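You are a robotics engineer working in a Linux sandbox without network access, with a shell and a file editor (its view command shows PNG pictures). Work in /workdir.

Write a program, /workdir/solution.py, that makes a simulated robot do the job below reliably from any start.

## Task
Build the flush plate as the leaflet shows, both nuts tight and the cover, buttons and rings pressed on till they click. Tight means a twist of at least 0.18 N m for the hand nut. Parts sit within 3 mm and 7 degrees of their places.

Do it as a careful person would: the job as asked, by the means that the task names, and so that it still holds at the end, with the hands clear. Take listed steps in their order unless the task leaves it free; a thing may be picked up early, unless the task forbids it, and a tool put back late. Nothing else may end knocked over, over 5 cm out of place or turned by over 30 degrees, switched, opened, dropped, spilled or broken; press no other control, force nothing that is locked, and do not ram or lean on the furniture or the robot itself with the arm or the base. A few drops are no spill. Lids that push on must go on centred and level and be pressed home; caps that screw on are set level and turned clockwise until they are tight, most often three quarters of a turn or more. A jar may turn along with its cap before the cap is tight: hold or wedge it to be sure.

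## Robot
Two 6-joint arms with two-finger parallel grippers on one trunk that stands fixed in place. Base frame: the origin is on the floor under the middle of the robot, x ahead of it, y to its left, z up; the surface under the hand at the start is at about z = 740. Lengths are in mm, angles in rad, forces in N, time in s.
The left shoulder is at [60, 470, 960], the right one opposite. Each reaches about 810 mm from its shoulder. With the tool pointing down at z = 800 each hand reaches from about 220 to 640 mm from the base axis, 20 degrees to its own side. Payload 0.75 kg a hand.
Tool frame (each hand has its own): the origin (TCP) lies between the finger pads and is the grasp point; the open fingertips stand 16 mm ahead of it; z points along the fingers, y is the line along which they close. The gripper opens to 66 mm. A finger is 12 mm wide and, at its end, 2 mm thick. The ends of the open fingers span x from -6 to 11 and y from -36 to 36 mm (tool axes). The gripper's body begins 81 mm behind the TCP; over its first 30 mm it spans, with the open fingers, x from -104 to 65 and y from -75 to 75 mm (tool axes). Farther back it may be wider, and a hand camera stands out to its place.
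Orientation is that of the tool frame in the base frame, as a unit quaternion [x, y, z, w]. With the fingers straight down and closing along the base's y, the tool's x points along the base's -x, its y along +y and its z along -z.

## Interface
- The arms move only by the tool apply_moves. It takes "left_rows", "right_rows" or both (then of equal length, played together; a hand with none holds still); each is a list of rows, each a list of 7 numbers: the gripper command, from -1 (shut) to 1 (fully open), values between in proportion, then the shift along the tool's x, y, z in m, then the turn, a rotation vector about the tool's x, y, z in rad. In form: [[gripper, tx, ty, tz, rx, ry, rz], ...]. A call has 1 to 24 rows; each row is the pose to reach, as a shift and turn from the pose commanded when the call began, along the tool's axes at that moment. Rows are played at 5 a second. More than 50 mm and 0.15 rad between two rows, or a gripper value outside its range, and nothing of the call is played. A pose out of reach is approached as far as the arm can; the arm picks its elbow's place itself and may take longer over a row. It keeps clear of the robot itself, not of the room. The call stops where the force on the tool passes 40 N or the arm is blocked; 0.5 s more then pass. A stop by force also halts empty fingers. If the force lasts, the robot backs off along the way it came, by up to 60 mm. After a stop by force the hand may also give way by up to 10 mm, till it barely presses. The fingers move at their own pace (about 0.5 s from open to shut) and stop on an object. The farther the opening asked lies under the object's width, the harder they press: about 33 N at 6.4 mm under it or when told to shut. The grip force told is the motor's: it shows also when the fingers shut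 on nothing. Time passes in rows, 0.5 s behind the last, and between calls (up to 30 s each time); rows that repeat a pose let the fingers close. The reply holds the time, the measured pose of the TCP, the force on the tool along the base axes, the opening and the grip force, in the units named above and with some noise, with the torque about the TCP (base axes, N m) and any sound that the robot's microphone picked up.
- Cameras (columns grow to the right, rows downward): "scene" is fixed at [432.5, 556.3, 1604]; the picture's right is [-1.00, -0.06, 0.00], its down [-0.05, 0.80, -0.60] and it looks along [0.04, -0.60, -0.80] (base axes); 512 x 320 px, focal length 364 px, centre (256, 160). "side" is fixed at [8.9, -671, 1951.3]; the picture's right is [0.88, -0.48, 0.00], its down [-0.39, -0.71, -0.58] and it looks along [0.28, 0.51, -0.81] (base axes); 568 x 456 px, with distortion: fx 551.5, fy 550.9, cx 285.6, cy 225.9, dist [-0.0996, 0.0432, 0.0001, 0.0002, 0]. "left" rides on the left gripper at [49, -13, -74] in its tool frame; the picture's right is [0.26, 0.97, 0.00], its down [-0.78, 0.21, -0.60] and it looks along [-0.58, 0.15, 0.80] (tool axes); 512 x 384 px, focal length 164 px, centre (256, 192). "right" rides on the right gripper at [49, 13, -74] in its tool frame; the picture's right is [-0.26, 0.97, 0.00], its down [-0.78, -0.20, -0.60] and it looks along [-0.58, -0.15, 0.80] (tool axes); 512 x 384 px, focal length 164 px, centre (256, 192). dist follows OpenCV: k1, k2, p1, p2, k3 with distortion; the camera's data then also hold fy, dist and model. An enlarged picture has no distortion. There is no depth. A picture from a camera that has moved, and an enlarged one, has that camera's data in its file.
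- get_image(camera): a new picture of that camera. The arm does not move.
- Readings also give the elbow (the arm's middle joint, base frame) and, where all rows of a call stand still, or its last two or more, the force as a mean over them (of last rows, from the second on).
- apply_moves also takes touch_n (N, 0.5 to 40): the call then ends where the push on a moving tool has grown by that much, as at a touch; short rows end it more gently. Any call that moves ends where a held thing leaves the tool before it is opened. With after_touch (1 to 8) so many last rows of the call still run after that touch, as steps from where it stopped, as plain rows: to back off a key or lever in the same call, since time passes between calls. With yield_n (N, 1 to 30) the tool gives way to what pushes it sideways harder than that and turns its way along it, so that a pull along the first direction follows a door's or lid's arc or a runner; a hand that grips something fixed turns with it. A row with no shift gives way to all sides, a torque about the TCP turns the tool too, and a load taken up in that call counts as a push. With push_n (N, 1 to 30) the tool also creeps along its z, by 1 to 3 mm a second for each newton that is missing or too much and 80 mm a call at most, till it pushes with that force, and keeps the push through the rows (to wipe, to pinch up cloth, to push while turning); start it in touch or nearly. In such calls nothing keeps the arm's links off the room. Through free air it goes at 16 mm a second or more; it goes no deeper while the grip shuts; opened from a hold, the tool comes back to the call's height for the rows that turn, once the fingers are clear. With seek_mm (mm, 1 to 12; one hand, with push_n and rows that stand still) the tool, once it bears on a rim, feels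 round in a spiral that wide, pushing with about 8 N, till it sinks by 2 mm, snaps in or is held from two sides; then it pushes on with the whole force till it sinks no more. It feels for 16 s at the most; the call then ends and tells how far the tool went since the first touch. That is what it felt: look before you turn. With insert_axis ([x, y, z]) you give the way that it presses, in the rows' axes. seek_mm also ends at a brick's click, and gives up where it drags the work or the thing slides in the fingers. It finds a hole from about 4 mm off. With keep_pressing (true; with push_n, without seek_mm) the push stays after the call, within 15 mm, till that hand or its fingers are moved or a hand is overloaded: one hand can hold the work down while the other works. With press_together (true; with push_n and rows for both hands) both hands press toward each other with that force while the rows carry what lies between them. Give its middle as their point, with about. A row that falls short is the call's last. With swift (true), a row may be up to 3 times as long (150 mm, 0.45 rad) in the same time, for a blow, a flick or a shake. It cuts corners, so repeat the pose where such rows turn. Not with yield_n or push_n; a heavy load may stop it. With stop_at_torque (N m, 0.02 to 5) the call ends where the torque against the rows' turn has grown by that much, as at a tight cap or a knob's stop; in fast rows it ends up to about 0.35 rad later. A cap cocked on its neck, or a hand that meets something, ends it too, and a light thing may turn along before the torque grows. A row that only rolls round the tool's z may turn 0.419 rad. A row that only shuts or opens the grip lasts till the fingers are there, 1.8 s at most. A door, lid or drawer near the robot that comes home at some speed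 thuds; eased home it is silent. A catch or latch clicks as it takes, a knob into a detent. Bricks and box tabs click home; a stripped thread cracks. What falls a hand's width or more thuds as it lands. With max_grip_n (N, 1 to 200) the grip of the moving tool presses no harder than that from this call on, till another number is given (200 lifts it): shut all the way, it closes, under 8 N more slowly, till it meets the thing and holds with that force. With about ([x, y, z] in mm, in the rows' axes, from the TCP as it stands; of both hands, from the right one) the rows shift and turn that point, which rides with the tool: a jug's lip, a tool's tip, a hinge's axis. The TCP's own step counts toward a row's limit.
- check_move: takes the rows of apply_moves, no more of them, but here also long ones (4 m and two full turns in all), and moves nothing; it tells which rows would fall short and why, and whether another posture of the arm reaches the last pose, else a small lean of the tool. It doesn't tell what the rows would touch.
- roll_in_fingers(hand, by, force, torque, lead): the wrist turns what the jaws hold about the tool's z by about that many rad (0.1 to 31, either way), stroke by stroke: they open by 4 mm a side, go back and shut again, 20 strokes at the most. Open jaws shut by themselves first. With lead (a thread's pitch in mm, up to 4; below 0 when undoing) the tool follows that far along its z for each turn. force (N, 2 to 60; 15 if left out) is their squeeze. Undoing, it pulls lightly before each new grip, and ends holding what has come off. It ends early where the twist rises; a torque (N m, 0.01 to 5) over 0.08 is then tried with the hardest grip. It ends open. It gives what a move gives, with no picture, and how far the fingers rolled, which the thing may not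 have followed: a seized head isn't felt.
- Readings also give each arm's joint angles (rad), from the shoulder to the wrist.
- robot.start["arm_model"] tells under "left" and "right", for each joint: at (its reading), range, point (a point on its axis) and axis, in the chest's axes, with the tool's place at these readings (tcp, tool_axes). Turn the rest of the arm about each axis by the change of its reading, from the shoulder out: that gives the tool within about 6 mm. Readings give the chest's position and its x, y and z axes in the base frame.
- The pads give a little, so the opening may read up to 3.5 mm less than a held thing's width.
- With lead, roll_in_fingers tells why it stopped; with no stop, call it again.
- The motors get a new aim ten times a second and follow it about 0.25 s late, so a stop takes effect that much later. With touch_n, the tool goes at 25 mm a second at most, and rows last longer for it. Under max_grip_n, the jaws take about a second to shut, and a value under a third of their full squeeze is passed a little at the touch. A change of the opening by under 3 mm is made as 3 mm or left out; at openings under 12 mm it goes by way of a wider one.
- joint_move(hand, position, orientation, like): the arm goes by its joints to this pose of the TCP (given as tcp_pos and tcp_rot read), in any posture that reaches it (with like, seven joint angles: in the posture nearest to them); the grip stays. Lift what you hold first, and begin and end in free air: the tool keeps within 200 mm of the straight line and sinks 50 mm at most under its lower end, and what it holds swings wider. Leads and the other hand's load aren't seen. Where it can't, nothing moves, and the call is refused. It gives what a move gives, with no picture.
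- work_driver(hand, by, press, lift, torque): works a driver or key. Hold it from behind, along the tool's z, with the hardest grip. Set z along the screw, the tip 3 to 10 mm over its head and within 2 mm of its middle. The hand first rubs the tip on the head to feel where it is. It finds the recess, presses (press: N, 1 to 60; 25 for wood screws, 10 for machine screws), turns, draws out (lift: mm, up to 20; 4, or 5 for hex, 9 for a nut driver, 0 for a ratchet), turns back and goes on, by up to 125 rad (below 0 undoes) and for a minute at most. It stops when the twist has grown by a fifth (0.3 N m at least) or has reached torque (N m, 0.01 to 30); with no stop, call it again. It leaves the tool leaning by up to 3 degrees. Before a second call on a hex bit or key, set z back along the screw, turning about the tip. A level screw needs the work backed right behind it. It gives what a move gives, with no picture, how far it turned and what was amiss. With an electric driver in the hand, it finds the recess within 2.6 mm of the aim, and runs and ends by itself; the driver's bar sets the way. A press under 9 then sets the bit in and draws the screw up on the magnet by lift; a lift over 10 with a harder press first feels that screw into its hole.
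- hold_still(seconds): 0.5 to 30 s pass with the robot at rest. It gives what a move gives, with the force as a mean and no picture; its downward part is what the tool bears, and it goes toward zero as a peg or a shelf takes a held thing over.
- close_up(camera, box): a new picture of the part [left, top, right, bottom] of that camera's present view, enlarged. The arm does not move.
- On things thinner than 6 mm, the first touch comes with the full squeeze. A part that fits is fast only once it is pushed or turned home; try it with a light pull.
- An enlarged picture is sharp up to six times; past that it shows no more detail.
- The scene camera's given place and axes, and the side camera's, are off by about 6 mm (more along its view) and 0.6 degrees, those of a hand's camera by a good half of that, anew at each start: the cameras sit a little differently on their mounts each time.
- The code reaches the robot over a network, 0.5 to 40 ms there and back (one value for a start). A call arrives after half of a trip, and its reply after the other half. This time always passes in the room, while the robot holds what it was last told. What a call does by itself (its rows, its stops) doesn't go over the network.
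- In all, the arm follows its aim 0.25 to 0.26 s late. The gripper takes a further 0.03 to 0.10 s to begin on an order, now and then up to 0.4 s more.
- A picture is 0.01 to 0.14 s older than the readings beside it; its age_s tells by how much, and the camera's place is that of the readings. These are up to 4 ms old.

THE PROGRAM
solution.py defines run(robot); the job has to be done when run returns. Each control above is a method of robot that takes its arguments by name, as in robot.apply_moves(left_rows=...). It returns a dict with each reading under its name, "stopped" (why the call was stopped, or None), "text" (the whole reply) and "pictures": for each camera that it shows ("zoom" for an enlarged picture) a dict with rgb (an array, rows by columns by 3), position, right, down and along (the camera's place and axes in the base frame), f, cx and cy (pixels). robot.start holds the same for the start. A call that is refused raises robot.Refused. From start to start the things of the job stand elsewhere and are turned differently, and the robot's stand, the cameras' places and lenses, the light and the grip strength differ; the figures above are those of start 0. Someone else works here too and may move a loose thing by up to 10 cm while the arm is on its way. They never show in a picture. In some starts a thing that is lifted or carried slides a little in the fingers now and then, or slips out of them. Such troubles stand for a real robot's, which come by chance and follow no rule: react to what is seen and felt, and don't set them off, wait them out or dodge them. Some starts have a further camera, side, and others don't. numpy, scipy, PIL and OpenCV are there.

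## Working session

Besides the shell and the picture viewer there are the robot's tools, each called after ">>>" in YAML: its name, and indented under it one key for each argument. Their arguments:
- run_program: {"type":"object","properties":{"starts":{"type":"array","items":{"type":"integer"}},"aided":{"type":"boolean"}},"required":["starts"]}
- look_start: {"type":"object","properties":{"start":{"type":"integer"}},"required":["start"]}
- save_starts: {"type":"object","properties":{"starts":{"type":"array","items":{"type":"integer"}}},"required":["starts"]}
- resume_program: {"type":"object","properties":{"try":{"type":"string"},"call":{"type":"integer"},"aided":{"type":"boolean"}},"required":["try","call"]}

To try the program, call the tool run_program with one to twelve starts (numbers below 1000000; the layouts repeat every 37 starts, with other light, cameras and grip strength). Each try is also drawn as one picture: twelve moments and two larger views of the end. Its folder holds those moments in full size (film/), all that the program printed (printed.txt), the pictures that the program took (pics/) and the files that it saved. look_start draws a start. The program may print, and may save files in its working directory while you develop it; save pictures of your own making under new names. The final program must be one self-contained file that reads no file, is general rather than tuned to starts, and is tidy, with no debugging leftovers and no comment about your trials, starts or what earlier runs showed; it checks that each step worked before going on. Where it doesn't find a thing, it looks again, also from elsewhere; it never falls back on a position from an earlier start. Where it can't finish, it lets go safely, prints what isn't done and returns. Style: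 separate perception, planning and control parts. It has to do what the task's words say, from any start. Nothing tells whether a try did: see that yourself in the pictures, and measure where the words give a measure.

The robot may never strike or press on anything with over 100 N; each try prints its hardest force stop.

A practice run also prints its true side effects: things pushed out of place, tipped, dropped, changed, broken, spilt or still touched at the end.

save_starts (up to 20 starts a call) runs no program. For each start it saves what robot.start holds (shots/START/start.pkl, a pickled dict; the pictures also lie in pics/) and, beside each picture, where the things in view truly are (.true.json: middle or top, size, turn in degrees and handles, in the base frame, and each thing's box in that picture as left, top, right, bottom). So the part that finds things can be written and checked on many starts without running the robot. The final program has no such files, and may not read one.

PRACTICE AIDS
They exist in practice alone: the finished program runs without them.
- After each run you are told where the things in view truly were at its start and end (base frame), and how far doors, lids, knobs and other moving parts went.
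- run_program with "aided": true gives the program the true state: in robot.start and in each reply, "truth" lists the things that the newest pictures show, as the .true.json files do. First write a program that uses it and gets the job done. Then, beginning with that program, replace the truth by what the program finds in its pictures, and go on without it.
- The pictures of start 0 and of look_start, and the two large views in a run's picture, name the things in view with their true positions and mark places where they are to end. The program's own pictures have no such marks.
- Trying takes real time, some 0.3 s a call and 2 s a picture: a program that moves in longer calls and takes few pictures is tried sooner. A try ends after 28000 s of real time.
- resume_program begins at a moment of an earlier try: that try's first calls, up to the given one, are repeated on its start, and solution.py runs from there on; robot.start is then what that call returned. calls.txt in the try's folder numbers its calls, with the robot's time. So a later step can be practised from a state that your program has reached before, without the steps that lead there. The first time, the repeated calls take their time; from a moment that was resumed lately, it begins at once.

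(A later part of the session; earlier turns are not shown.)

```bash
cd /workdir; cat src/a_math.py src/b_model.py
```

```text
"""Builds the flush plate with two arms, guided by the hand cameras.

The file has five parts: geometry, models of the things and of the robot, perception, planning
and control. Lengths are in mm, angles in rad. Poses are 4 x 4 matrices. The "work frame" has its
origin under the middle of the back plate, on top of the board, with x toward the wall and z up.
"""
from functools import partial

import cv2
import numpy as np
from scipy.ndimage import distance_transform_edt, gaussian_filter1d, maximum_filter
from scipy.spatial import ConvexHull, cKDTree
from scipy.spatial.transform import Rotation

# ======================================================================================
# Geometry
# ======================================================================================

X, Y, Z = np.eye(3)
norm = np.linalg.norm


def unit(v):
    v = np.asarray(v, float)
    return v / np.maximum(norm(v, axis=-1, keepdims=True), 1e-12)


def wrap(angle):
    return (angle + np.pi) % (2 * np.pi) - np.pi


def turn(vector):
    """Rotation matrix of a rotation vector."""
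    return cv2.Rodrigues(np.asarray(vector, float))[0]


def turn_of(rotation):
    return Rotation.from_matrix(rotation).as_rotvec()


def turn_between(a, b):
    """The shortest rotation vector that takes direction a to direction b."""
    axis = np.cross(a, b)
    if norm(axis) < 1e-9:
        axis = np.cross(a, X if abs(a[0]) < 0.9 else Y) * 1e-9
    return unit(axis) * np.arctan2(norm(axis), np.dot(a, b))


def frame(position=(0, 0, 0), rotation=np.eye(3)):
    pose = np.eye(4)
    pose[:3, :3], pose[:3, 3] = rotation, position
    return pose


def level(x, y, z=0.0, yaw=0.0):
    return frame((x, y, z), turn(Z * yaw))


def yaw_of(pose):
    return np.arctan2(pose[1, 0] - pose[0, 1], pose[0, 0] + pose[1, 1])


def tilt_of(pose):
    return np.arccos(np.clip(pose[2, 2], -1, 1))


def inv(pose):
    return frame(-pose[:3, :3].T @ pose[:3, 3], pose[:3, :3].T)


def put(pose, points):
    return np.asarray(points, float) @ pose[:3, :3].T + pose[:3, 3]


def shifted(pose, shift):
    return frame(pose[:3, 3] + shift, pose[:3, :3])


def raised(pose, height):
    return shifted(pose, Z * height)


def nudged(pose, step, centre=None):
    """The pose shifted by step[:3] and turned by step[3:] about a centre (else its origin)."""
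    centre = pose[:3, 3] if centre is None else centre
    rotation = turn(step[3:])
    return frame(rotation @ (pose[:3, 3] - centre) + centre + step[:3], rotation @ pose[:3, :3])


def step_between(a, b):
    """The step for which nudged(a, step) is b."""
    return np.r_[b[:3, 3] - a[:3, 3], turn_of(b[:3, :3] @ a[:3, :3].T)]


def skew(v):
    return np.array([[0, -v[2], v[1]], [v[2], 0, -v[0]], [-v[1], v[0], 0]])


def spread(shift, angle):
    """Covariance of a step with these standard deviations."""
    return np.diag(np.r_[np.ones(3) * shift, np.ones(3) * angle] ** 2)


def grid(low, high, spacing):
    """The multiples of a spacing between two corners, as rows by columns by 2."""
    return np.stack(np.meshgrid(*[np.arange(np.ceil(a / spacing), b / spacing) * spacing for a, b in zip(low, high)],
                                indexing='ij'), -1)


# ======================================================================================
# Models of the things and of the robot
# ======================================================================================

class Shape:
    """A rigid shape: samples along its edges, for matching pictures, and the solids it fills.

    A sample holds its place, its tangent, the normals of the two faces that meet there, its
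    spacing, how well it shows when both faces are seen, and its number along the edge."""

    def __init__(self):
        self.edges, self.walls, self.solids = np.zeros((0, 15)), [], []

    @staticmethod
    def _samples(points, tangent, face_a, face_b, spacing, crease):
        one = np.ones((len(points), 1))
        return np.hstack([points, tangent * one, face_a * one, face_b * one, spacing * one, crease * one,
                          np.arange(len(points))[:, None]])

    def line(self, p, q, face_a, face_b, crease=1.0):
        p, q = np.array(p, float), np.array(q, float)
        count = 8 * int(np.ceil(norm(q - p) / 12))
        points = p + (q - p) * ((np.arange(count) + 0.5) / count)[:, None]
        self.edges = np.vstack([self.edges, self._samples(points, unit(q - p), unit(face_a), unit(face_b),
                                                          norm(q - p) / count, crease)])
        return self

    def prism(self, corners, bottom, top, which='tsb', crease=1.0):
        """Top, side and bottom edges of an upright prism whose corners run anticlockwise."""
        corners = np.c_[corners, np.zeros(len(corners))]
        for p, q, r in zip(corners, np.roll(corners, -1, 0), np.roll(corners, -2, 0)):
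            face = np.cross(q - p, Z)
            if 't' in which:
                self.line(p + Z * top, q + Z * top, face, Z, crease)
            if 'b' in which:
                self.line(p + Z * bottom, q + Z * bottom, face, -Z, crease)
            if 's' in which:
                self.line(q + Z * bottom, q + Z * top, face, np.cross(r - q, Z), crease)
        return self

    def box(self, low, high, which='', holes=()):
        """A solid box with upright holes (x, y, radius), and those of its edges that are named."""
        (x0, y0, z0), (x1, y1, z1) = low, high = np.sort([low, high], axis=0)
        self.solids.append((np.vstack([np.eye(3), -np.eye(3)]), np.r_[high, -low], None, holes))
        return self.prism([(x0, y0), (x1, y0), (x1, y1), (x0, y1)], z0, z1, which)

    def hull(self, points):
        planes = np.unique(np.round(ConvexHull(points).equations, 6), axis=0)
        self.solids.append((planes[:, :3], -planes[:, 3], None, ()))
        return self

    def tube(self, bore, radius, bottom, top, at=(0, 0)):
        self.solids.append((np.array([Z, -Z]), np.array([top, -bottom]), (*at, radius), [(*at, bore)] * bool(bore)))
        return self

    def lathe(self, profile, at=(0, 0), crease=0.5):
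        """Edges of a turned profile of (radius, z) points that has the material on its left."""
        profile = np.array(profile, float)
        way = unit(np.diff(profile, axis=0))
        for (radius, z), before, after in zip(profile[1:], way, way[1:]):
            count = int(max(32, 2 ** np.ceil(np.log2(8 * radius))))
            angle = np.arange(count) * 2 * np.pi / count
            out = np.c_[np.cos(angle), np.sin(angle), 0 * angle]
            faces = [out * w[1] - Z * w[0] for w in (before, after)]
            self.edges = np.vstack([self.edges, self._samples(out * radius + (*at, z), np.cross(Z, out), *faces,
                                                              2 * np.pi * radius / count, crease)])
        self.walls += [(np.array([*at, 0.0]), p[0], p[1], q[1]) for p, q, w in zip(profile, profile[1:], way)
                       if w[1] > 0.98 and q[1] - p[1] > 2]
        return self

    def samples(self, eye):
        """The edge samples, with the outlines that round walls have as seen from a point."""
        rows = [self.edges]
        for axis, radius, bottom, top in self.walls:
            toward = (eye - axis) * (1, 1, 0)
            if norm(toward) < 1.2 * radius:
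                continue
            cosine, toward = radius / norm(toward), unit(toward)
            for side in (-1, 1):
                out = toward * cosine + np.cross(Z, toward) * side * np.sqrt(1 - cosine ** 2)
                heights = bottom + (top - bottom) * (np.arange(16)[:, None] + 0.5) / 16
                rows.append(self._samples(axis + out * radius + Z * heights, Z, out + 0.2 * toward,
                                          out - 0.2 * toward, (top - bottom) / 16, 1))
        return np.vstack(rows)

    def first_hit(self, origin, rays, graze=0.0):
        """How far unit rays run till they enter a solid and stay in it for more than a graze."""
        def through_circle(x, y, radius):
            offset, flat = origin[:2] - (x, y), rays[:, :2]
            a, b = (flat ** 2).sum(1) + 1e-12, flat @ offset
            square = b * b - a * (offset @ offset - radius ** 2)
            half = np.sqrt(np.maximum(square, 0))
            return np.where(square > 0, (-b - half) / a, np.inf), np.where(square > 0, (half - b) / a, -np.inf)

        nearest = np.full(len(rays), np.inf)
        for normals, levels, circle, holes in self.solids:
            slope = normals @ rays.T
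            slope[np.abs(slope) < 1e-9] = 1e-9
            cross = (levels - normals @ origin)[:, None] / slope
            enter, leave = np.where(slope < 0, cross, -np.inf).max(0), np.where(slope > 0, cross, np.inf).min(0)
            if circle:
                a, b = through_circle(*circle)
                enter, leave = np.maximum(enter, a), np.minimum(leave, b)
            for hole in holes:
                a, b = through_circle(*hole)
                enter = np.where((a <= enter + graze) & (b > enter), b, enter)
            nearest = np.where((leave > enter + graze) & (enter > 0), np.minimum(nearest, enter), nearest)
        return nearest

    def distance(self, points):
        """A lower bound on the distance of points from the solids; negative inside."""
        nearest = np.full(len(points), np.inf)
        for normals, levels, circle, holes in self.solids:
            away = (normals @ points.T - levels[:, None]).max(0)
            if circle:
                away = np.maximum(away, np.hypot(*(points[:, :2] - circle[:2]).T) - circle[2])
            for x, y, radius in holes:
                away = np.maximum(away, radius - np.hypot(*(points[:, :2] - (x, y)).T))
            nearest = np.minimum(nearest, away)
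        return nearest


class Body:
    def __init__(self, shape, pose=None):
        self.shape, self.pose = shape, np.eye(4) if pose is None else pose


def clearance(points, bodies):
    """For each point, its least distance from the bodies."""
    return np.min([body.shape.distance(put(inv(body.pose), points)) for body in bodies], axis=0)


def relief(cells, bodies):
    """The height of the bodies' tops over points."""
    eye = Z * 1e5
    rays = unit(cells.reshape(-1, 2) @ np.eye(2, 3) - eye)
    hits = [body.shape.first_hit(put(inv(body.pose), eye), rays @ body.pose[:3, :3]) for body in bodies]
    return (eye[2] + np.min(hits, axis=0) * rays[:, 2]).reshape(cells.shape[:-1])


# The back plate and what goes on it. Heights count from the board.
PLATE_TOP, POST_TOP, SOCKET_TOP, STUD_TOP = 8.0, 40.9, 18.1, 34.1
PITCH = 42.0  # studs (along x), sockets and cover holes (along y) lie this far from the middle
PLATE_HALF, COVER_HALF = np.array([60.8, 93.8]), np.array([65, 98])
COUNTER = -9.0
BOARD = np.array([[-160.0, -340.0], [220.0, 320.0]])


def plate_shape():
    shape = Shape().box((*-PLATE_HALF, 0), (*PLATE_HALF, PLATE_TOP - 0.45), 't')
    for a in (-1, 1):
        for b in (-1, 1):
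            shape.box((a * 51.05, b * 84.2, PLATE_TOP), (a * 60.95, b * 93.8, POST_TOP), 'ts')
        shape.lathe([(15, PLATE_TOP), (10, PLATE_TOP), (10, SOCKET_TOP - 0.9), (9.1, SOCKET_TOP), (7.2, SOCKET_TOP),
                     (6.3, SOCKET_TOP - 0.9), (6.3, PLATE_TOP)], (0, a * PITCH))
        shape.tube(6.3, 10, PLATE_TOP, SOCKET_TOP, (0, a * PITCH))
        shape.lathe([(2.93, PLATE_TOP), (2.93, STUD_TOP - 1), (1.95, STUD_TOP), (0, STUD_TOP)], (a * PITCH, 0))
        shape.tube(0, 3, PLATE_TOP, STUD_TOP, (a * PITCH, 0))
    return shape


def board_shape():
    """The board with the wooden blocks that hold the back plate."""
    shape = Shape().box((*BOARD[0], COUNTER), (*BOARD[1], -0.6))
    (x0, y0), (x1, y1) = BOARD
    shape.line((x0, y0, -0.6), (x0, y1, -0.6), -X, Z)
    for b, y in ((-1, y0), (1, y1)):
        shape.line((x0, y, -0.6), (x1, y, -0.6), b * Y, Z)
        for a in (-1, 1):
            shape.box((a * 39.55, b * 94.7, 0), (a * 69.4, b * 102.35, 7), 'ts')
            shape.box((a * 61.7, b * 72.6, 0), (a * 69.4, b * 102.35, 7), 'ts')
    return shape


def leaflet_shape():
    low, high = [[np.array([104.6 + 0.24 * z, y, z]) for y in (-280.5, 140.5)] for z in (0.5, 296)]
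    face = (-1, 0, 0.24)
    shape = Shape().line(*low, face, -Z).line(low[0], high[0], face, -Y).line(low[1], high[1], face, Y)
    return shape.hull(low + high + [(219, y, 0) for y in (-280, 140)])


def fixtures_shape():
    """The other wooden rails, rings and pegs on the board."""
    shape = Shape()
    for a in (-1, 1):
        shape.box((117, 240 + a * 17, 0), (153, 240 + a * 27, 10))
    for x, y, radius in ((-35, 155, 12), (-35, 217, 12), (-35, 277, 6), (-97, 277, 6), (-97, 217, 3), (-97, 155, 3),
                         (-100, -151, 5.5), (-100, -224, 5.5)):
        shape.tube(0, radius, 0, 10, (x, y))
    return shape


def room_shape():
    """The counter, the wall and the row of toiletries beside the board."""
    shape = Shape().box((-175, -1200, -100), (230, 1200, COUNTER)).box((220, -1200, -100), (400, 1200, 900))
    return shape.box((-116, -420, COUNTER), (30, -372, 14)).box((55, -420, COUNTER), (112, -372, 65))


def brace_shape():
    half = [(54, -13), (54, 13), (16, 13), (16, 64), (-16, 64), (-16, 13)]
    shape = Shape().prism(half + [(-x, -y) for x, y in half], 0, 10, crease=0.5)
    wide, narrow = [(0, a * PITCH, 10.5) for a in (-1, 1)], [(a * PITCH, 0, 3.5) for a in (-1, 1)]
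    for x, y, radius in wide + narrow:
        shape.lathe([(radius + 2, 10), (radius, 10), (radius, 0), (radius + 2, 0)], (x, y), 0.7)
    return shape.box((-16, -64, 0), (16, 64, 10), holes=wide).box((-54, -13, 0), (54, 13, 10), holes=narrow)


COVER_HOLES = [(0, PITCH, 26.8), (0, -PITCH, 20.9)]


def cover_shape():
    shape = Shape().prism([(-64.7, -97.7), (64.7, -97.7), (64.7, 97.7), (-64.7, 97.7)], 0.3, 36.9)
    for x, y, radius in COVER_HOLES:
        shape.lathe([(radius + 5, 36.9), (radius, 36.9), (radius, 33.3), (radius + 5, 33.3)], (x, y), 1)
    for a in (-1, 1):
        shape.box((a * 62, -98, 0), (a * 65, 98, 37)).box((-65, a * 95, 0), (65, a * 98, 37))
    return shape.box((-65, -98, 33), (65, 98, 37), holes=COVER_HOLES)


def rod_shape():
    return Shape().lathe([(0, 0), (5, 0), (6, 1), (6, 33), (5, 34), (0, 34)]).tube(0, 6, 0, 34)


def spring_shape():
    """The tube whose outline is nearest to that of the coils."""
    bore, radius, bottom, top = 7.45, 8.65, 0.75, 13.25
    profile = [(bore, 7), (bore, bottom), (radius, bottom), (radius, top), (bore, top), (bore, 7)]
    return Shape().lathe(profile, crease=0).tube(bore, radius, bottom, top)


def nut_shape():
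    shape = Shape().lathe([(0, 0), (8, 0), (8, 6), (13.3, 6), (14.05, 6.8), (14.05, 16), (13.1, 17), (4.4, 17),
                           (3.4, 16), (3.4, 0)])
    return shape.tube(3.4, 14, 6, 17).tube(3.4, 8, 0, 6)


def button_shape(radius):
    edge = radius + 0.15
    shape = Shape().lathe([(0, 0), (10, 0), (10, 10), (edge - 1.3, 10), (edge, 11.3), (edge, 22.5),
                           (edge - 1.55, 24), (0, 24)])
    return shape.tube(0, radius, 10, 24).tube(0, 10, 0, 10)


def ring_shape(radius):
    bore, spigot = radius - 5.8, radius - 3
    shape = Shape().lathe([(bore, 5), (bore, 0.7), (bore + 0.7, 0), (spigot, 0), (spigot, 5), (radius - 0.7, 5),
                           (radius, 5.6), (radius, 10.15), (radius - 0.8, 11), (bore + 0.8, 11), (bore, 10.15), (bore, 5)])
    return shape.tube(bore, radius, 5, 11).tube(bore, spigot, 0, 5)


PINCH = np.array([2.6, 0, 10])  # the middle of the pads' ends, in the tool frame
TIP = np.array([7.6, 0, 16])  # the edge of the fingertips that is lowest when the tool leans


def finger_corners(gap, side):
    """Corners of a finger's cross-sections, from its tip to its root, in the tool frame."""
    sections = [(16, -2.4, 7.6, -0.1, 1.7), (-24, -16.6, 15.5, 3.95, 20), (-48, -25, 27, 5, 36), (-85, -30, 27, 5, 36)]
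    return np.array([[(x, side * (gap / 2 + y), z) for x, y in ((x1, y0), (x1, y1), (x0, y1), (x0, y0))]
                     for z, x0, x1, y0, y1 in sections])


def fingers_shape(gap):
    shape = Shape()
    for side in (-1, 1):
        corners = finger_corners(gap, side)
        tip, base = corners[:2]
        faces = np.cross(np.roll(tip, -1, 0) - tip, base - tip)
        faces *= np.sign(((tip - corners[:2].mean((0, 1))) * faces).sum(1))[:, None]
        for k in range(4):
            shape.line(tip[k], tip[(k + 1) % 4], faces[k], Z, 0.5).line(tip[k], base[k], faces[k - 1], faces[k], 0.5)
        shape.hull(corners[:2].reshape(-1, 3)).hull(corners[1:].reshape(-1, 3))
    return shape


def box_points(low, high, spacing):
    grid = np.meshgrid(*[np.linspace(a, b, int((b - a) / spacing) + 2) for a, b in zip(low, high)])
    points = np.stack(grid, -1).reshape(-1, 3)
    return points[(np.isclose(points, low) | np.isclose(points, high)).any(1)]


# Boxes round the gripper's body, its camera, its bracket and the wrist, and how finely to sample each.
HAND_BOXES = [((-32, -77, -100), (32, 77, -66), 12), ((30, -30, -105), (66, 30, -70), 12),
              ((-116, -24, -140), (-40, 24, -92), 16), ((-40, -36, -235), (36, 36, -100), 24)]
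HAND_POINTS = np.vstack([box_points(*box) for box in HAND_BOXES])


def hand_shape():
    shape = Shape()
    for low, high, _ in HAND_BOXES:
        shape.box(low, high)
    return shape


def tool_points(gap):
    """Points on the hand and on its fingers, in the tool frame."""
    points = [HAND_POINTS]
    for side in (-1, 1):
        corners = finger_corners(gap, side)
        for lower, upper, rings in zip(corners, corners[1:3], (10, 4)):
            for along in np.arange(rings) / rings:
                ring = lower + (upper - lower) * along
                points += [ring + (np.roll(ring, 1, 0) - ring) * k / 3 for k in range(3)]
    return np.vstack(points)


# Colours as logarithms relative to the board's wood: brightness, red over green and blue over green,
# and how far each may stray.
WHITE, BLACK = ((0.4, -0.17, 0.3), (0.35, 0.1, 0.13)), ((-0.95, -0.2, 0.32), (0.4, 0.13, 0.16))
RED, BLUE = ((-0.6, 0.8, 0.12), (0.7, 0.35, 0.25)), ((-0.45, -0.45, 0.8), (0.7, 0.22, 0.24))
STEEL, GOLD = ((-0.1, -0.13, 0.26), (0.55, 0.1, 0.13)), ((-0.1, 0, -0.2), (0.6, 0.15, 0.35))


class Kind:
    """What is known of a kind of part.

    `pinches` are the places where it can be taken: x, y, the heading along the pads, the width
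    between them and a cost. The fingertips reach down to the height `tips` on it. `spins` are the
    turns about its axis that leave it alike. `topples` are the tilts, in degrees, at which it can
    lie when it does not stand; then it is taken at the height `waist` along its axis."""

    def __init__(self, shape, colour, radius, height, tips, waist=None, topples=(), pinches=None, spins=None,
                 reversible=False):
        self.shape, self.radius, self.height, self.tips, self.waist = shape, radius, height, tips, waist
        self.colour, self.topples, self.reversible = np.array(colour), np.radians(topples), reversible
        self.round = pinches is None
        self.pinches = pinches or [(0, 0, 0, 2 * radius, 0)]
        self.spins = spins or np.arange(24) * np.pi / 12
        self.middle = Z * height / 2
        points = np.random.default_rng(0).uniform(-1, 1, (8000, 3)) * (radius, radius, height / 2) + self.middle
        depths = shape.distance(points)
        self.core = points[depths < depths.min() / 3][:32]

    def grounded(self, yaw, tilt):
        """Its pose when it touches level ground, with its middle over the origin."""
        rotation = turn(Z * yaw) @ turn(Y * tilt)
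        return frame((*-(rotation @ self.middle)[:2], -(self.shape.edges[:, :3] @ rotation[2]).min()), rotation)

    def attitudes(self, toppled):
        """The poses in which it can rest on level ground."""
        if toppled:
            return [self.grounded(k * np.pi / 6, tilt) for tilt in self.topples for k in range(12 if tilt < 3 else 1)]
        return [self.grounded(yaw, 0) for yaw in np.arange(0, 2 * np.pi / len(self.spins) - 0.01, np.pi / 12)]

    def readings(self, pose):
        """The poses that a part can be taken to have: one that lies may have either end for its top."""
        flipped = pose @ frame(Z * self.height, turn(Y * np.pi))
        return [one for one in ([pose, flipped] if self.reversible else [pose]) if one is pose or tilt_of(one) < 2]


def both_ways(pinches):
    return [(x, y, heading + back, width, cost) for x, y, heading, width, cost in pinches for back in (0, np.pi)]


BRACE = Kind(brace_shape(), BLACK, 66, 10, 1.5, spins=[0, np.pi], pinches=both_ways(
    [(-x, 0, 0, 26, x / 60) for x in (32, 44)] + [(0, y, np.pi / 2, 32, y / 60) for y in (29, 42, 55)]))
COVER = Kind(cover_shape(), WHITE, 118, 37, 25, spins=[0], pinches=both_ways(
    [(0, -3, 0, 37, 0), (0, -80.5, 0, 36, 1.5), (0, 83.5, 0, 30, 1.5),
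     (-43, -PITCH, np.pi / 2, 45, 2), (-46, PITCH, np.pi / 2, 39, 2)]))
NUT = Kind(nut_shape(), WHITE, 13.6, 17, 5, 11.5, (45, 65, 90, 180))
RED_ROD, BLUE_ROD = [Kind(rod_shape(), colour, 6, 34, 17, 23, (90,), reversible=True) for colour in (RED, BLUE)]
SPRING = Kind(spring_shape(), STEEL, 9, 14, 2.5, 7, (90,), reversible=True)
LARGE_BUTTON, SMALL_BUTTON = [Kind(button_shape(radius), WHITE, radius, 24, 16, 17, (45, 90, 180)) for radius in (23, 17)]
LARGE_RING, SMALL_RING = [Kind(ring_shape(radius), GOLD, radius, 11, 4.5, 7, (18, 180)) for radius in (29.6, 23.65)]


class Part(Body):
    """A part: where it is believed to be, and where it belongs.

    On its way down it first meets what takes it at the height `entry`, and comes to rest at the
    height `rest` until it is screwed or pressed home."""

    def __init__(self, name, kind, place, entry, rest, home):
        super().__init__(kind.shape)
        self.name, self.kind, self.seat, self.entry, self.rest = name, kind, level(*place, home), entry, rest
        self.pose, self.seated, self.secured, self.tries = None, False, False, 0
        self.last_seen, self.sought_at = None, []

    def lose(self):
        self.pose, self.seated, self.last_seen, self.sought_at = None, False, self.pose, []

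    @property
    def in_place(self):
        """Whether it lies on what takes it, about as far down as it goes by itself."""
        return self.pose is not None and self.lines_up(self.pose, self.rest + 3, 0.15)

    def lines_up(self, pose, height, tilt):
        """Whether a pose is in line with its place, and within this height and tilt."""
        turned = 0 if self.kind.round else np.abs(wrap(yaw_of(pose) - np.array(self.kind.spins))).min()
        return (norm(pose[:2, 3] - self.seat[:2, 3]) < 3 and self.seat[2, 3] - 3 < pose[2, 3] < height
                and tilt_of(pose) < tilt and turned < 0.06)

    @property
    def proud(self):
        """How far it stands above its home."""
        return self.pose[2, 3] - self.seat[2, 3]

    def at(self, height):
        return raised(self.seat, height - self.seat[2, 3])

    def corners(self, pose=None):
        reach = self.kind.radius * (1 if self.kind.round else 0.8)
        return put(self.pose if pose is None else pose,
                   [(x, y, z) for x in (-reach, reach) for y in (-reach, reach) for z in (0, self.kind.height)])


def parts_list():
    """The parts in the leaflet's order."""
    middle, red, blue = (0, 0), (0, PITCH), (0, -PITCH)
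    return [Part('cross brace', BRACE, middle, STUD_TOP, 8, 8),
            Part('far hand nut', NUT, (PITCH, 0), STUD_TOP, 24, 18),
            Part('near hand nut', NUT, (-PITCH, 0), STUD_TOP, 24, 18),
            Part('red push rod', RED_ROD, red, SOCKET_TOP, 8, 8),
            Part('blue push rod', BLUE_ROD, blue, SOCKET_TOP, 8, 8),
            Part('spring on the red rod', SPRING, red, 42, 18, 18),
            Part('spring on the blue rod', SPRING, blue, 42, 18, 18),
            Part('cover plate', COVER, middle, POST_TOP, 10, 9),
            Part('large flush button', LARGE_BUTTON, red, 42, 33, 32),
            Part('small flush button', SMALL_BUTTON, blue, 42, 33, 32),
            Part('large trim ring', LARGE_RING, red, 56, 42, 41),
            Part('small trim ring', SMALL_RING, blue, 56, 42, 41)]
```

```bash
cd /workdir; cat src/c_kin.py src/d_see.py
```

```text
class Linkage:
    """Closed-form kinematics of one arm, in the base frame.

    The joints are: waist, shoulder, elbow, forearm roll, wrist pitch and hand roll. All are zero
    with the arm stretched out level along x; the pitches count downward."""

    TOOL = np.array([[0.0, 0, 1], [0, 1, 0], [-1, 0, 0]])

    def __init__(self, model, chest):
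        self.used = [k for k, (low, high) in enumerate(model['range']) if high > low]
        points, tcp = np.array(model['point']) + chest, np.array(model['tcp']) + chest
        self.shoulder = points[1]
        self.upper = norm(points[3] - points[1])
        self.fore = norm(points[5] - points[3])
        self.hand = norm(tcp - points[5])
        q = self.inverse(frame(tcp, np.transpose(model['tool_axes'])))
        self.sign = np.sign((self.chain(q)[2] * np.array(model['axis'])[self.used]).sum(1))
        self.zero = q - self.sign * np.array(model['at'])[self.used]
        self.low, self.high = np.sort(self.sign * np.array(model['range'])[self.used].T + self.zero, axis=0)

    def chain(self, q):
        """The tool's pose, and a point on and the direction of each joint's axis."""
        rotation, point, points, axes = np.eye(3), self.shoulder, [], []
        for angle, axis, length in zip(q, (Z, Y, Y, X, Y, X), (0, self.upper, self.fore, 0, self.hand, 0)):
            points.append(point)
            axes.append(rotation @ axis)
            rotation = rotation @ turn(axis * angle)
            point = point + rotation[:, 0] * length
        return frame(point, rotation @ self.TOOL), np.array(points), np.array(axes)

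    def forward(self, q):
        return self.chain(q)[0]

    def jacobian(self, q, point=None):
        """Step of the tool, about a point that rides with it, per turn of each joint."""
        pose, points, axes = self.chain(q)
        point = pose[:3, 3] if point is None else point
        return np.vstack([np.cross(axes, point - points).T, axes.T])

    def stretch(self, pose):
        """Distance from the shoulder to the wrist."""
        return norm(pose[..., :3, 3] - pose[..., :3, 2] * self.hand - self.shoulder, axis=-1)

    def inverse(self, pose):
        x, y, z = pose[:3, 3] - pose[:3, 2] * self.hand - self.shoulder
        cosine = (x * x + y * y + z * z - self.upper ** 2 - self.fore ** 2) / (2 * self.upper * self.fore)
        waist, elbow = np.arctan2(y, x), np.arccos(np.clip(cosine, -1, 0.999))
        shoulder = -np.arctan2(z, np.hypot(x, y)) - np.arctan2(self.fore * np.sin(elbow),
                                                               self.upper + self.fore * np.cos(elbow))
        r = (turn(Z * waist) @ turn(Y * (shoulder + elbow))).T @ pose[:3, :3] @ self.TOOL.T
        return np.array([waist, shoulder, elbow, np.arctan2(r[1, 0], -r[2, 0]),
                         np.arccos(np.clip(r[0, 0], -1, 1)), np.arctan2(r[0, 1], r[0, 2])])

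    def fuse(self, pose, angles):
        """Joint angles that agree best with a reading of the tool's pose and of the joints."""
        q = self.sign * np.array(angles)[self.used] + self.zero
        weight = np.r_[[1 / 0.06] * 3, [1 / 0.0006] * 3]
        rows = np.vstack([self.jacobian(q) * weight[:, None], np.eye(6) / 0.0008])
        misfit = np.r_[step_between(self.forward(q), pose) * weight, np.zeros(6)]
        return q + np.linalg.lstsq(rows, misfit, rcond=None)[0]


def pointing(heading, tilt):
    """Tool orientation: the fingers close level and lean toward the heading by the tilt."""
    return turn(Z * heading) @ turn(-Y * tilt) @ np.diag([-1.0, 1, -1])


# ======================================================================================
# Perception
# ======================================================================================

class Picture:
    """A picture with its pinhole camera. `told` is the camera's pose as the robot gives it,
    `screens` are bodies that hide things in this picture alone, and `wood` is the board's colour."""

    def __init__(self, data):
        left, _, right = np.linalg.svd(np.transpose([data['right'], data['down'], data['along']]))
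        self.told = frame(data['position'], left @ right)
        self.pose = self.told
        self.rgb = np.clip(data['rgb'], 0, 255).astype(np.uint8)
        self.focal, self.centre = data['f'], np.array([data['cx'], data['cy']]) - 0.5
        self.size = np.array(self.rgb.shape[1::-1])
        self.screens, self.wood, self._edge_maps = [], None, {}

    def project(self, points):
        """Pixels and depths of points."""
        local = put(inv(self.pose), points)
        return local[..., :2] / np.maximum(local[..., 2:], 1e-3) * self.focal + self.centre, local[..., 2]

    def inside(self, pixels, margin=3):
        return ((pixels > margin) & (pixels < self.size - 1 - margin)).all(-1)

    def shows(self, points, bodies=()):
        """Which points lie in the picture, hidden by nothing."""
        pixels, depth = self.project(points)
        shown = self.inside(pixels) & (depth > 15)
        shown[shown] = in_sight(self.pose[:3, 3], points[shown], [*bodies, *self.screens])
        return shown

    def colours(self, points):
        """Logarithms of the colours at a two-dimensional array of points."""
        pixels = self.project(points)[0]
        return np.log(np.concatenate([lookup(self.rgb, some) for some in np.array_split(pixels, len(pixels) // 2000 + 1)]) + 8)

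    def likeness(self, points, colour):
        """For each row of points, how well they have a colour (0 to 1)."""
        tints = (self.colours(points) - self.wood) @ np.array([[1 / 3, 1, 0], [1 / 3, -1, -1], [1 / 3, 0, 1]])
        return np.exp(-0.5 * (((tints - colour[0]) / colour[1]) ** 2).sum(-1)).mean(-1)

    def flow(self, points, centre):
        """How the pixels of points move per step of those points about a centre."""
        axes, local = self.pose[:3, :3].T, put(inv(self.pose), points)
        shift = (axes[:2] - (local[:, :2] / local[:, 2:])[:, :, None] * axes[2]) * (self.focal / local[:, 2, None, None])
        return np.concatenate([shift, np.cross((points - centre)[:, None], shift)], 2)

    def edges_at(self, pixels, blur):
        """Edge strength, levelled out, as a vector of twice the edge normal's angle."""
        shrink = max(1, int(blur / 1.5))
        if blur not in self._edge_maps:
            scale = max(0.8, blur / 3)
            smooth = cv2.GaussianBlur(np.log(self.rgb + np.float32(24)), (0, 0), scale)
            across, down = cv2.Sobel(smooth, cv2.CV_32F, 1, 0) / 8, cv2.Sobel(smooth, cv2.CV_32F, 0, 1) / 8
            xx, yy, xy = [(a * b) @ np.ones(3, np.float32) for a, b in ((across, across), (down, down), (across, down))]
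            levelled = np.dstack([xx - yy, 2 * xy]) / (xx + yy + (0.06 / scale) ** 2)[..., None]
            blurred = cv2.GaussianBlur(levelled, (0, 0), blur * 0.7)[::shrink, ::shrink]
            self._edge_maps[blur] = (blurred * 10000).astype(np.int16)
        return lookup(self._edge_maps[blur], pixels / shrink) / 10000

    def find_edges(self, pixels, normals, reach):
        """Offset along its normal of the best edge near each pixel, and trust in it (0 to 1)."""
        half = int(np.ceil(2 * (reach + 3)))
        offsets = np.arange(-half, half + 1) * 0.5
        line, along = pixels[:, None] + offsets[:, None] * normals[:, None], normals[:, None, ::-1] * (-1, 1)
        profile = np.mean([lookup(self.rgb, line + k * along, cv2.BORDER_REPLICATE) for k in range(-2, 3)], axis=0)
        slope = 2 * norm(gaussian_filter1d(profile, 1.4, axis=1, order=1), axis=2) / (profile.mean((1, 2))[:, None] + 30)
        before, here, after = slope[:, :-2], slope[:, 1:-1], slope[:, 2:]
        offsets = offsets[1:-1]
        merit = np.sqrt(here) * np.exp(-0.7 * (offsets / reach) ** 2) * ((here >= before) & (here > after)
                                                                         & (np.abs(offsets) <= reach))
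        best = np.arange(len(pixels)), merit.argmax(1)
        before, here, after, found = before[best], here[best], after[best], merit[best] > 0
        fine = 0.25 * (before - after) / np.minimum(before - 2 * here + after, -1e-9)
        return (offsets[best[1]] + fine) * found, found * here ** 2 / (here ** 2 + 0.04 ** 2)


def lookup(image, pixels, border=cv2.BORDER_CONSTANT):
    """Interpolated values of an image at a two-dimensional array of pixels."""
    return np.float32(cv2.remap(image, np.asarray(pixels, np.float32), None, cv2.INTER_LINEAR, borderMode=border))


def in_sight(eye, points, bodies, own=None):
    """Which points no body hides. The points may lie on the surface of the body `own`."""
    rays, free = unit(points - eye), np.ones(len(points), bool)
    for body in bodies:
        back = inv(body.pose)
        hit = body.shape.first_hit(put(back, eye), rays @ back[:3, :3].T, 1.2 if body is own else 0)
        free &= hit > norm(points - eye, axis=1) - 1.5
    return free


class Outline:
    """The samples of some bodies' edges that a picture should show, about `spacing` pixels apart."""

    def __init__(self, picture, bodies, screens=(), spacing=4.0):
        eye, parts = picture.pose[:3, 3], []
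        for body in bodies:
            local_eye = put(inv(body.pose), eye)
            samples = body.shape.samples(local_eye)
            a, b = [((local_eye - samples[:, :3]) * samples[:, k:k + 3]).sum(1) > 0 for k in (6, 9)]
            weights = np.where(a & b, samples[:, 13], a | b)
            points = put(body.pose, samples[:, :3])
            pixels, depth = picture.project(points)
            tangent = (picture.project(points + 0.01 * samples[:, 3:6] @ body.pose[:3, :3].T)[0] - pixels) * 100
            length = norm(tangent, axis=1) + 1e-9
            every = 2 ** np.clip(np.round(np.log2(spacing / (length * samples[:, 12]))), 0, 8)
            keep = np.flatnonzero((weights > 0) & (depth > 15) & picture.inside(pixels)
                                  & (samples[:, 14] % every == every // 2) & (length * depth > 0.25 * picture.focal))
            if len(keep):
                keep = keep[in_sight(eye, points[keep], [*bodies, *screens, *picture.screens], body)]
            parts.append((points[keep], pixels[keep], unit(tangent[keep, ::-1] * (1, -1)), weights[keep],
                          picture.focal / depth[keep]))
        self.picture = picture
        self.points, self.pixels, self.normals, self.weights, self.scale = map(np.concatenate, zip(*parts))

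    def agreement(self, pixels, blur):
        """For each set of pixels (sets x samples x 2), the sum of the edges that fit the samples."""
        x, y = self.normals.T
        wanted = (np.c_[x * x - y * y, 2 * x * y] * self.weights[:, None]).astype(np.float32).ravel()
        return np.concatenate([self.picture.edges_at(some, blur).reshape(len(some), -1) @ wanted
                               for some in np.array_split(pixels, len(pixels) // 2000 + 1)])


class Match:
    """Lays the edges of bodies on those in pictures, by one step of them all about a centre.

    `cov` is the covariance of that step beforehand. `riders` move along and `screens` stay; both
    only hide edges. Afterwards `step` is the best step, `information` its inverse covariance as
    the pictures alone give it, `share` the part of the visible edges that was found and `count`
    the number of samples."""

    def __init__(self, pictures, bodies, cov, centre, screens=(), riders=(), seed=0):
        self.pictures, self.bodies, self.riders, self.screens = pictures, bodies, riders, list(screens)
        self.rng = np.random.default_rng(seed)
        self.centre, self.cov = np.array(centre, float), cov + np.eye(6) * 1e-12
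        self.step, self.information, self.share, self.count = np.zeros(6), np.zeros((6, 6)), 0.0, 0
        for shrink in (1.0, 0.35):
            self._search(np.linalg.cholesky(self.cov) * shrink)
        for width in (10, 6, 4, 4):
            self._refine(width)

    def moved(self, pose):
        return nudged(pose, self.step, self.centre)

    def _outlines(self, spacing):
        bodies, riders = [[Body(b.shape, self.moved(b.pose)) for b in group] for group in (self.bodies, self.riders)]
        outlines = [Outline(picture, bodies, riders + self.screens, spacing) for picture in self.pictures]
        return [(o, o.picture.flow(o.points, self.centre + self.step[:3])) for o in outlines if len(o.points) > 5]

    def _search(self, root):
        """Random search that narrows down while the edge maps sharpen."""
        views = [(o, (flow @ root).astype(np.float32)) for o, flow in self._outlines(7)]
        sways = [np.sqrt((flow ** 2).sum((1, 2)).mean()) for _, flow in views]
        if not views or max(sways) < 2:
            return
        mean, width, best = np.zeros(6), np.eye(6), np.zeros((1, 6))
        for sharpening in (3, 4.5, 6, 9, 13):
            tries = np.vstack([best, mean + self.rng.standard_normal((1000, 6)) @ width.T]).astype(np.float32)
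            score = 0
            for (outline, flow), sway in zip(views, sways):
                blur = 1.5 * 2 ** (np.clip(np.round(2 * np.log2(sway / sharpening / 1.5)), 0, 5) / 2)
                pixels = (tries @ flow.reshape(-1, 6).T).reshape(len(tries), -1, 2) + outline.pixels.astype(np.float32)
                score = score + outline.agreement(pixels, blur)
            best = tries[np.argsort(0.004 * abs(score.max()) * (tries ** 2).sum(1) - score)[:30]]
            mean, width = best[:10].mean(0), np.linalg.cholesky(np.cov(best.T) * 1.2 + 1e-4 * np.eye(6))
        self.step = self.step + root @ best[0]

    def _refine(self, width):
        """Robust least squares on the nearest edges, within `width` times their usual misfit."""
        rows = []
        for outline, flow in self._outlines(4):
            usual = np.hypot(0.35, 0.1 * np.median(outline.scale))
            offsets, trust = outline.picture.find_edges(outline.pixels, outline.normals, width * usual)
            rows.append((np.einsum('ni,nij->nj', outline.normals, flow) / usual, offsets / usual, trust, outline.weights))
        if not rows:
            return
        slopes, offsets, trust, weights = map(np.concatenate, zip(*rows))
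        prior, change = np.linalg.inv(self.cov), np.zeros(6)
        for _ in range(6):
            misfit = offsets - slopes @ change
            # Neighbouring samples err alike, so each counts for a fifth.
            pull = slopes.T * (0.2 * weights * trust / (1 + (3.5 * misfit / width) ** 2) ** 2)
            change = np.linalg.solve(pull @ slopes + prior, pull @ offsets - prior @ self.step)
        self.step, self.information, self.count = self.step + change, pull @ slopes, len(misfit)
        self.share = ((np.abs(misfit) < 1.7) * trust * weights).sum() / weights.sum()

    @property
    def cov_after(self):
        return np.linalg.inv(self.information + np.linalg.inv(self.cov))


def board_places(pictures, bodies, height):
    """Likely poses of the work frame in the base frame, the best first, from far pictures."""
    xs, ys, yaws = np.arange(300, 700, 8.0), np.arange(-260, 260, 8.0), np.radians(np.arange(-12, 13, 3))
    places = np.stack(np.meshgrid(xs, ys, [height], indexing='ij'), -1).reshape(-1, 1, 3)
    middle, score = places.mean((0, 1)), np.zeros((len(yaws), len(places)))
    for picture, blur in pictures:
        for k, yaw in enumerate(yaws):
            picture.pose = picture.told
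            outline = Outline(picture, [Body(b.shape, level(*middle, yaw) @ b.pose) for b in bodies], spacing=8)
            if len(outline.points):
                score[k] += outline.agreement(picture.project(outline.points - middle + places)[0], blur)
    score = score.reshape(len(yaws), len(xs), len(ys))
    peaks = np.argwhere(score == maximum_filter(score, (5, 7, 7)))
    peaks = peaks[np.argsort(-score[tuple(peaks.T)])]
    return [(level(xs[i], ys[j], height, yaws[k]), score[k, i, j]) for k, i, j in peaks[:5]]


def scan_for(kind, attitude, places, spacing, pictures, shown):
    """How well pictures show a part in an attitude at each of some places, by its colour and its
    edges. `shown` tells for each picture and place how much that picture counts."""
    core, colours, edges = put(attitude, kind.core), np.zeros(shown.shape), np.zeros(shown.shape)
    for picture, weights, row in zip(pictures, shown, colours):
        some = np.flatnonzero(weights)
        if len(some):
            row[some] = picture.likeness(places[some, None] + core[::3], kind.colour)
    colour = (colours * shown).sum(0) / (shown.sum(0) + 0.1)
    likely = np.flatnonzero(colour > 0.3)
    patches = np.unique(places[likely, :2] // (40 + 0.6 * kind.radius), axis=0, return_inverse=True)[1].ravel()
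    for patch in np.unique(patches):
        for picture, weights, row in zip(pictures, shown, edges):
            some = likely[(patches == patch) & (weights[likely] > 0)]
            if len(some):
                middle = places[some].mean(0)
                outline = Outline(picture, [Body(kind.shape, shifted(attitude, middle))], spacing=2 + kind.radius / 5)
                if len(outline.points) > 8:
                    blur = 1.5 * 2 ** (np.clip(np.round(2 * np.log2(0.5 * spacing * outline.scale[0])), 0, 6) / 2)
                    pixels = picture.project(outline.points - middle + places[some, None])[0]
                    row[some] = outline.agreement(pixels, blur) / outline.weights.sum()
    return (edges * np.sqrt(colours) * shown).sum(0) / (shown.sum(0) + 0.3)


class Calibration:
    """Where one hand truly is in the work frame, learnt from where its camera is found to be.

    The unknowns are the work frame's place and turn (4), an offset of each joint (6) and the
    error of the camera's mount (6). What they leave over varies smoothly with the posture, and
    drifts from sight to sight, since the plate and the board lie loose."""

    LEFT_OVER, JITTER, REACH = spread(0.8, 0.005), spread(0.1, 0.0007), 0.4
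    DRIFT, JUMP = spread((0.25, 0.25, 0.12), (0.0003, 0.0003, 0.0008)), spread((8, 8, 2), (0.008, 0.008, 0.02))

    def __init__(self, link, place, mount, mount_cov):
        self.link, self.mount = link, mount
        self.guess = np.r_[place[:3, 3], yaw_of(place), np.zeros(12)]
        self.prior = np.diag(np.r_[14, 14, 2, 0.03, [0.03] * 6, np.zeros(6)] ** 2)
        self.prior[10:, 10:] = mount_cov
        self.values, self.sights, self.drifted = self.guess, [], 0
        self.postures, self.slopes = np.zeros((0, 6)), np.zeros((0, 16))
        self.pulls, self.inverse = np.zeros((0, 6)), np.zeros((0, 0))

    @property
    def base(self):
        """The base frame in the work frame."""
        return inv(level(*self.values[:4]))

    @property
    def camera_in_tool(self):
        return nudged(self.mount, self.values[10:])

    def _nominal(self, q):
        """The camera's pose by the unknowns alone, and its slopes in them."""
        base, q = self.base, q + self.values[4:10]
        tool = self.link.forward(q)
        camera = tool @ self.camera_in_tool
        axes, tool_axes = np.kron(np.eye(2), base[:3, :3]), np.kron(np.eye(2), tool[:3, :3])
        place = -np.c_[np.eye(6)[:, :3], np.r_[np.cross(Z, camera[:3, 3] - self.values[:3]), Z]]
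        return base @ camera, axes @ np.hstack([place, self.link.jacobian(q, camera[:3, 3]), tool_axes])

    def _likeness(self, q):
        return np.exp(-0.5 * ((self.postures - q) ** 2).sum(1) / self.REACH ** 2)

    def camera(self, q):
        nominal = self.base @ self.link.forward(q + self.values[4:10]) @ self.camera_in_tool
        return nudged(nominal, self.LEFT_OVER @ (self._likeness(q) @ self.pulls))

    def camera_cov(self, q):
        slopes = self._nominal(q)[1]
        shared = slopes @ self.prior @ self.slopes.T + np.kron(self._likeness(q), self.LEFT_OVER)
        return slopes @ self.prior @ slopes.T + self.LEFT_OVER + self.JITTER - shared @ self.inverse @ shared.T

    def tool(self, q):
        return self.camera(q) @ inv(self.camera_in_tool)

    def true_joints(self, tool):
        return self.link.inverse(inv(self.base) @ tool)

    def joints(self, tool, rounds=2):
        """The joint readings at which the tool has this pose."""
        q = self.true_joints(tool) - self.values[4:10]
        for _ in range(rounds):
            q = self.true_joints(tool @ inv(self.tool(q)) @ self.base @ self.link.forward(q + self.values[4:10]))
            q = q - self.values[4:10]
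        return q

    def learn(self, q, camera, information, jumped=False):
        """Takes in that the camera was found at this pose while the joints read q."""
        self.drifted = self.drifted + (self.JUMP if jumped else self.DRIFT)
        self.sights.append((q, camera, np.linalg.inv(information + np.linalg.inv(spread(50, 0.3))) + self.JITTER,
                            self.drifted))
        if len(self.sights) > 36:
            postures = np.array([sight[0] for sight in self.sights])
            del self.sights[np.argmin([norm(postures[k + 1:] - postures[k], axis=1).min() for k in range(32)])]
        self.postures = np.array([sight[0] for sight in self.sights])
        since = [self.drifted - sight[3] for sight in self.sights]
        noise = np.kron([self._likeness(posture) for posture in self.postures], self.LEFT_OVER)
        noise += np.block([[np.minimum(a, b) for a in since] for b in since])
        for k, sight in enumerate(self.sights):
            noise[6 * k:6 * k + 6, 6 * k:6 * k + 6] += sight[2]
        for _ in range(3 if len(self.sights) < 8 else 1):
            poses, slopes = zip(*[self._nominal(posture) for posture in self.postures])
            self.slopes = np.vstack(slopes)
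            misfit = np.concatenate([step_between(pose, sight[1]) for pose, sight in zip(poses, self.sights)])
            self.inverse = np.linalg.inv(self.slopes @ self.prior @ self.slopes.T + noise)
            pulls = self.inverse @ (misfit + self.slopes @ (self.values - self.guess))
            self.values, self.pulls = self.guess + self.prior @ self.slopes.T @ pulls, pulls.reshape(-1, 6)
```

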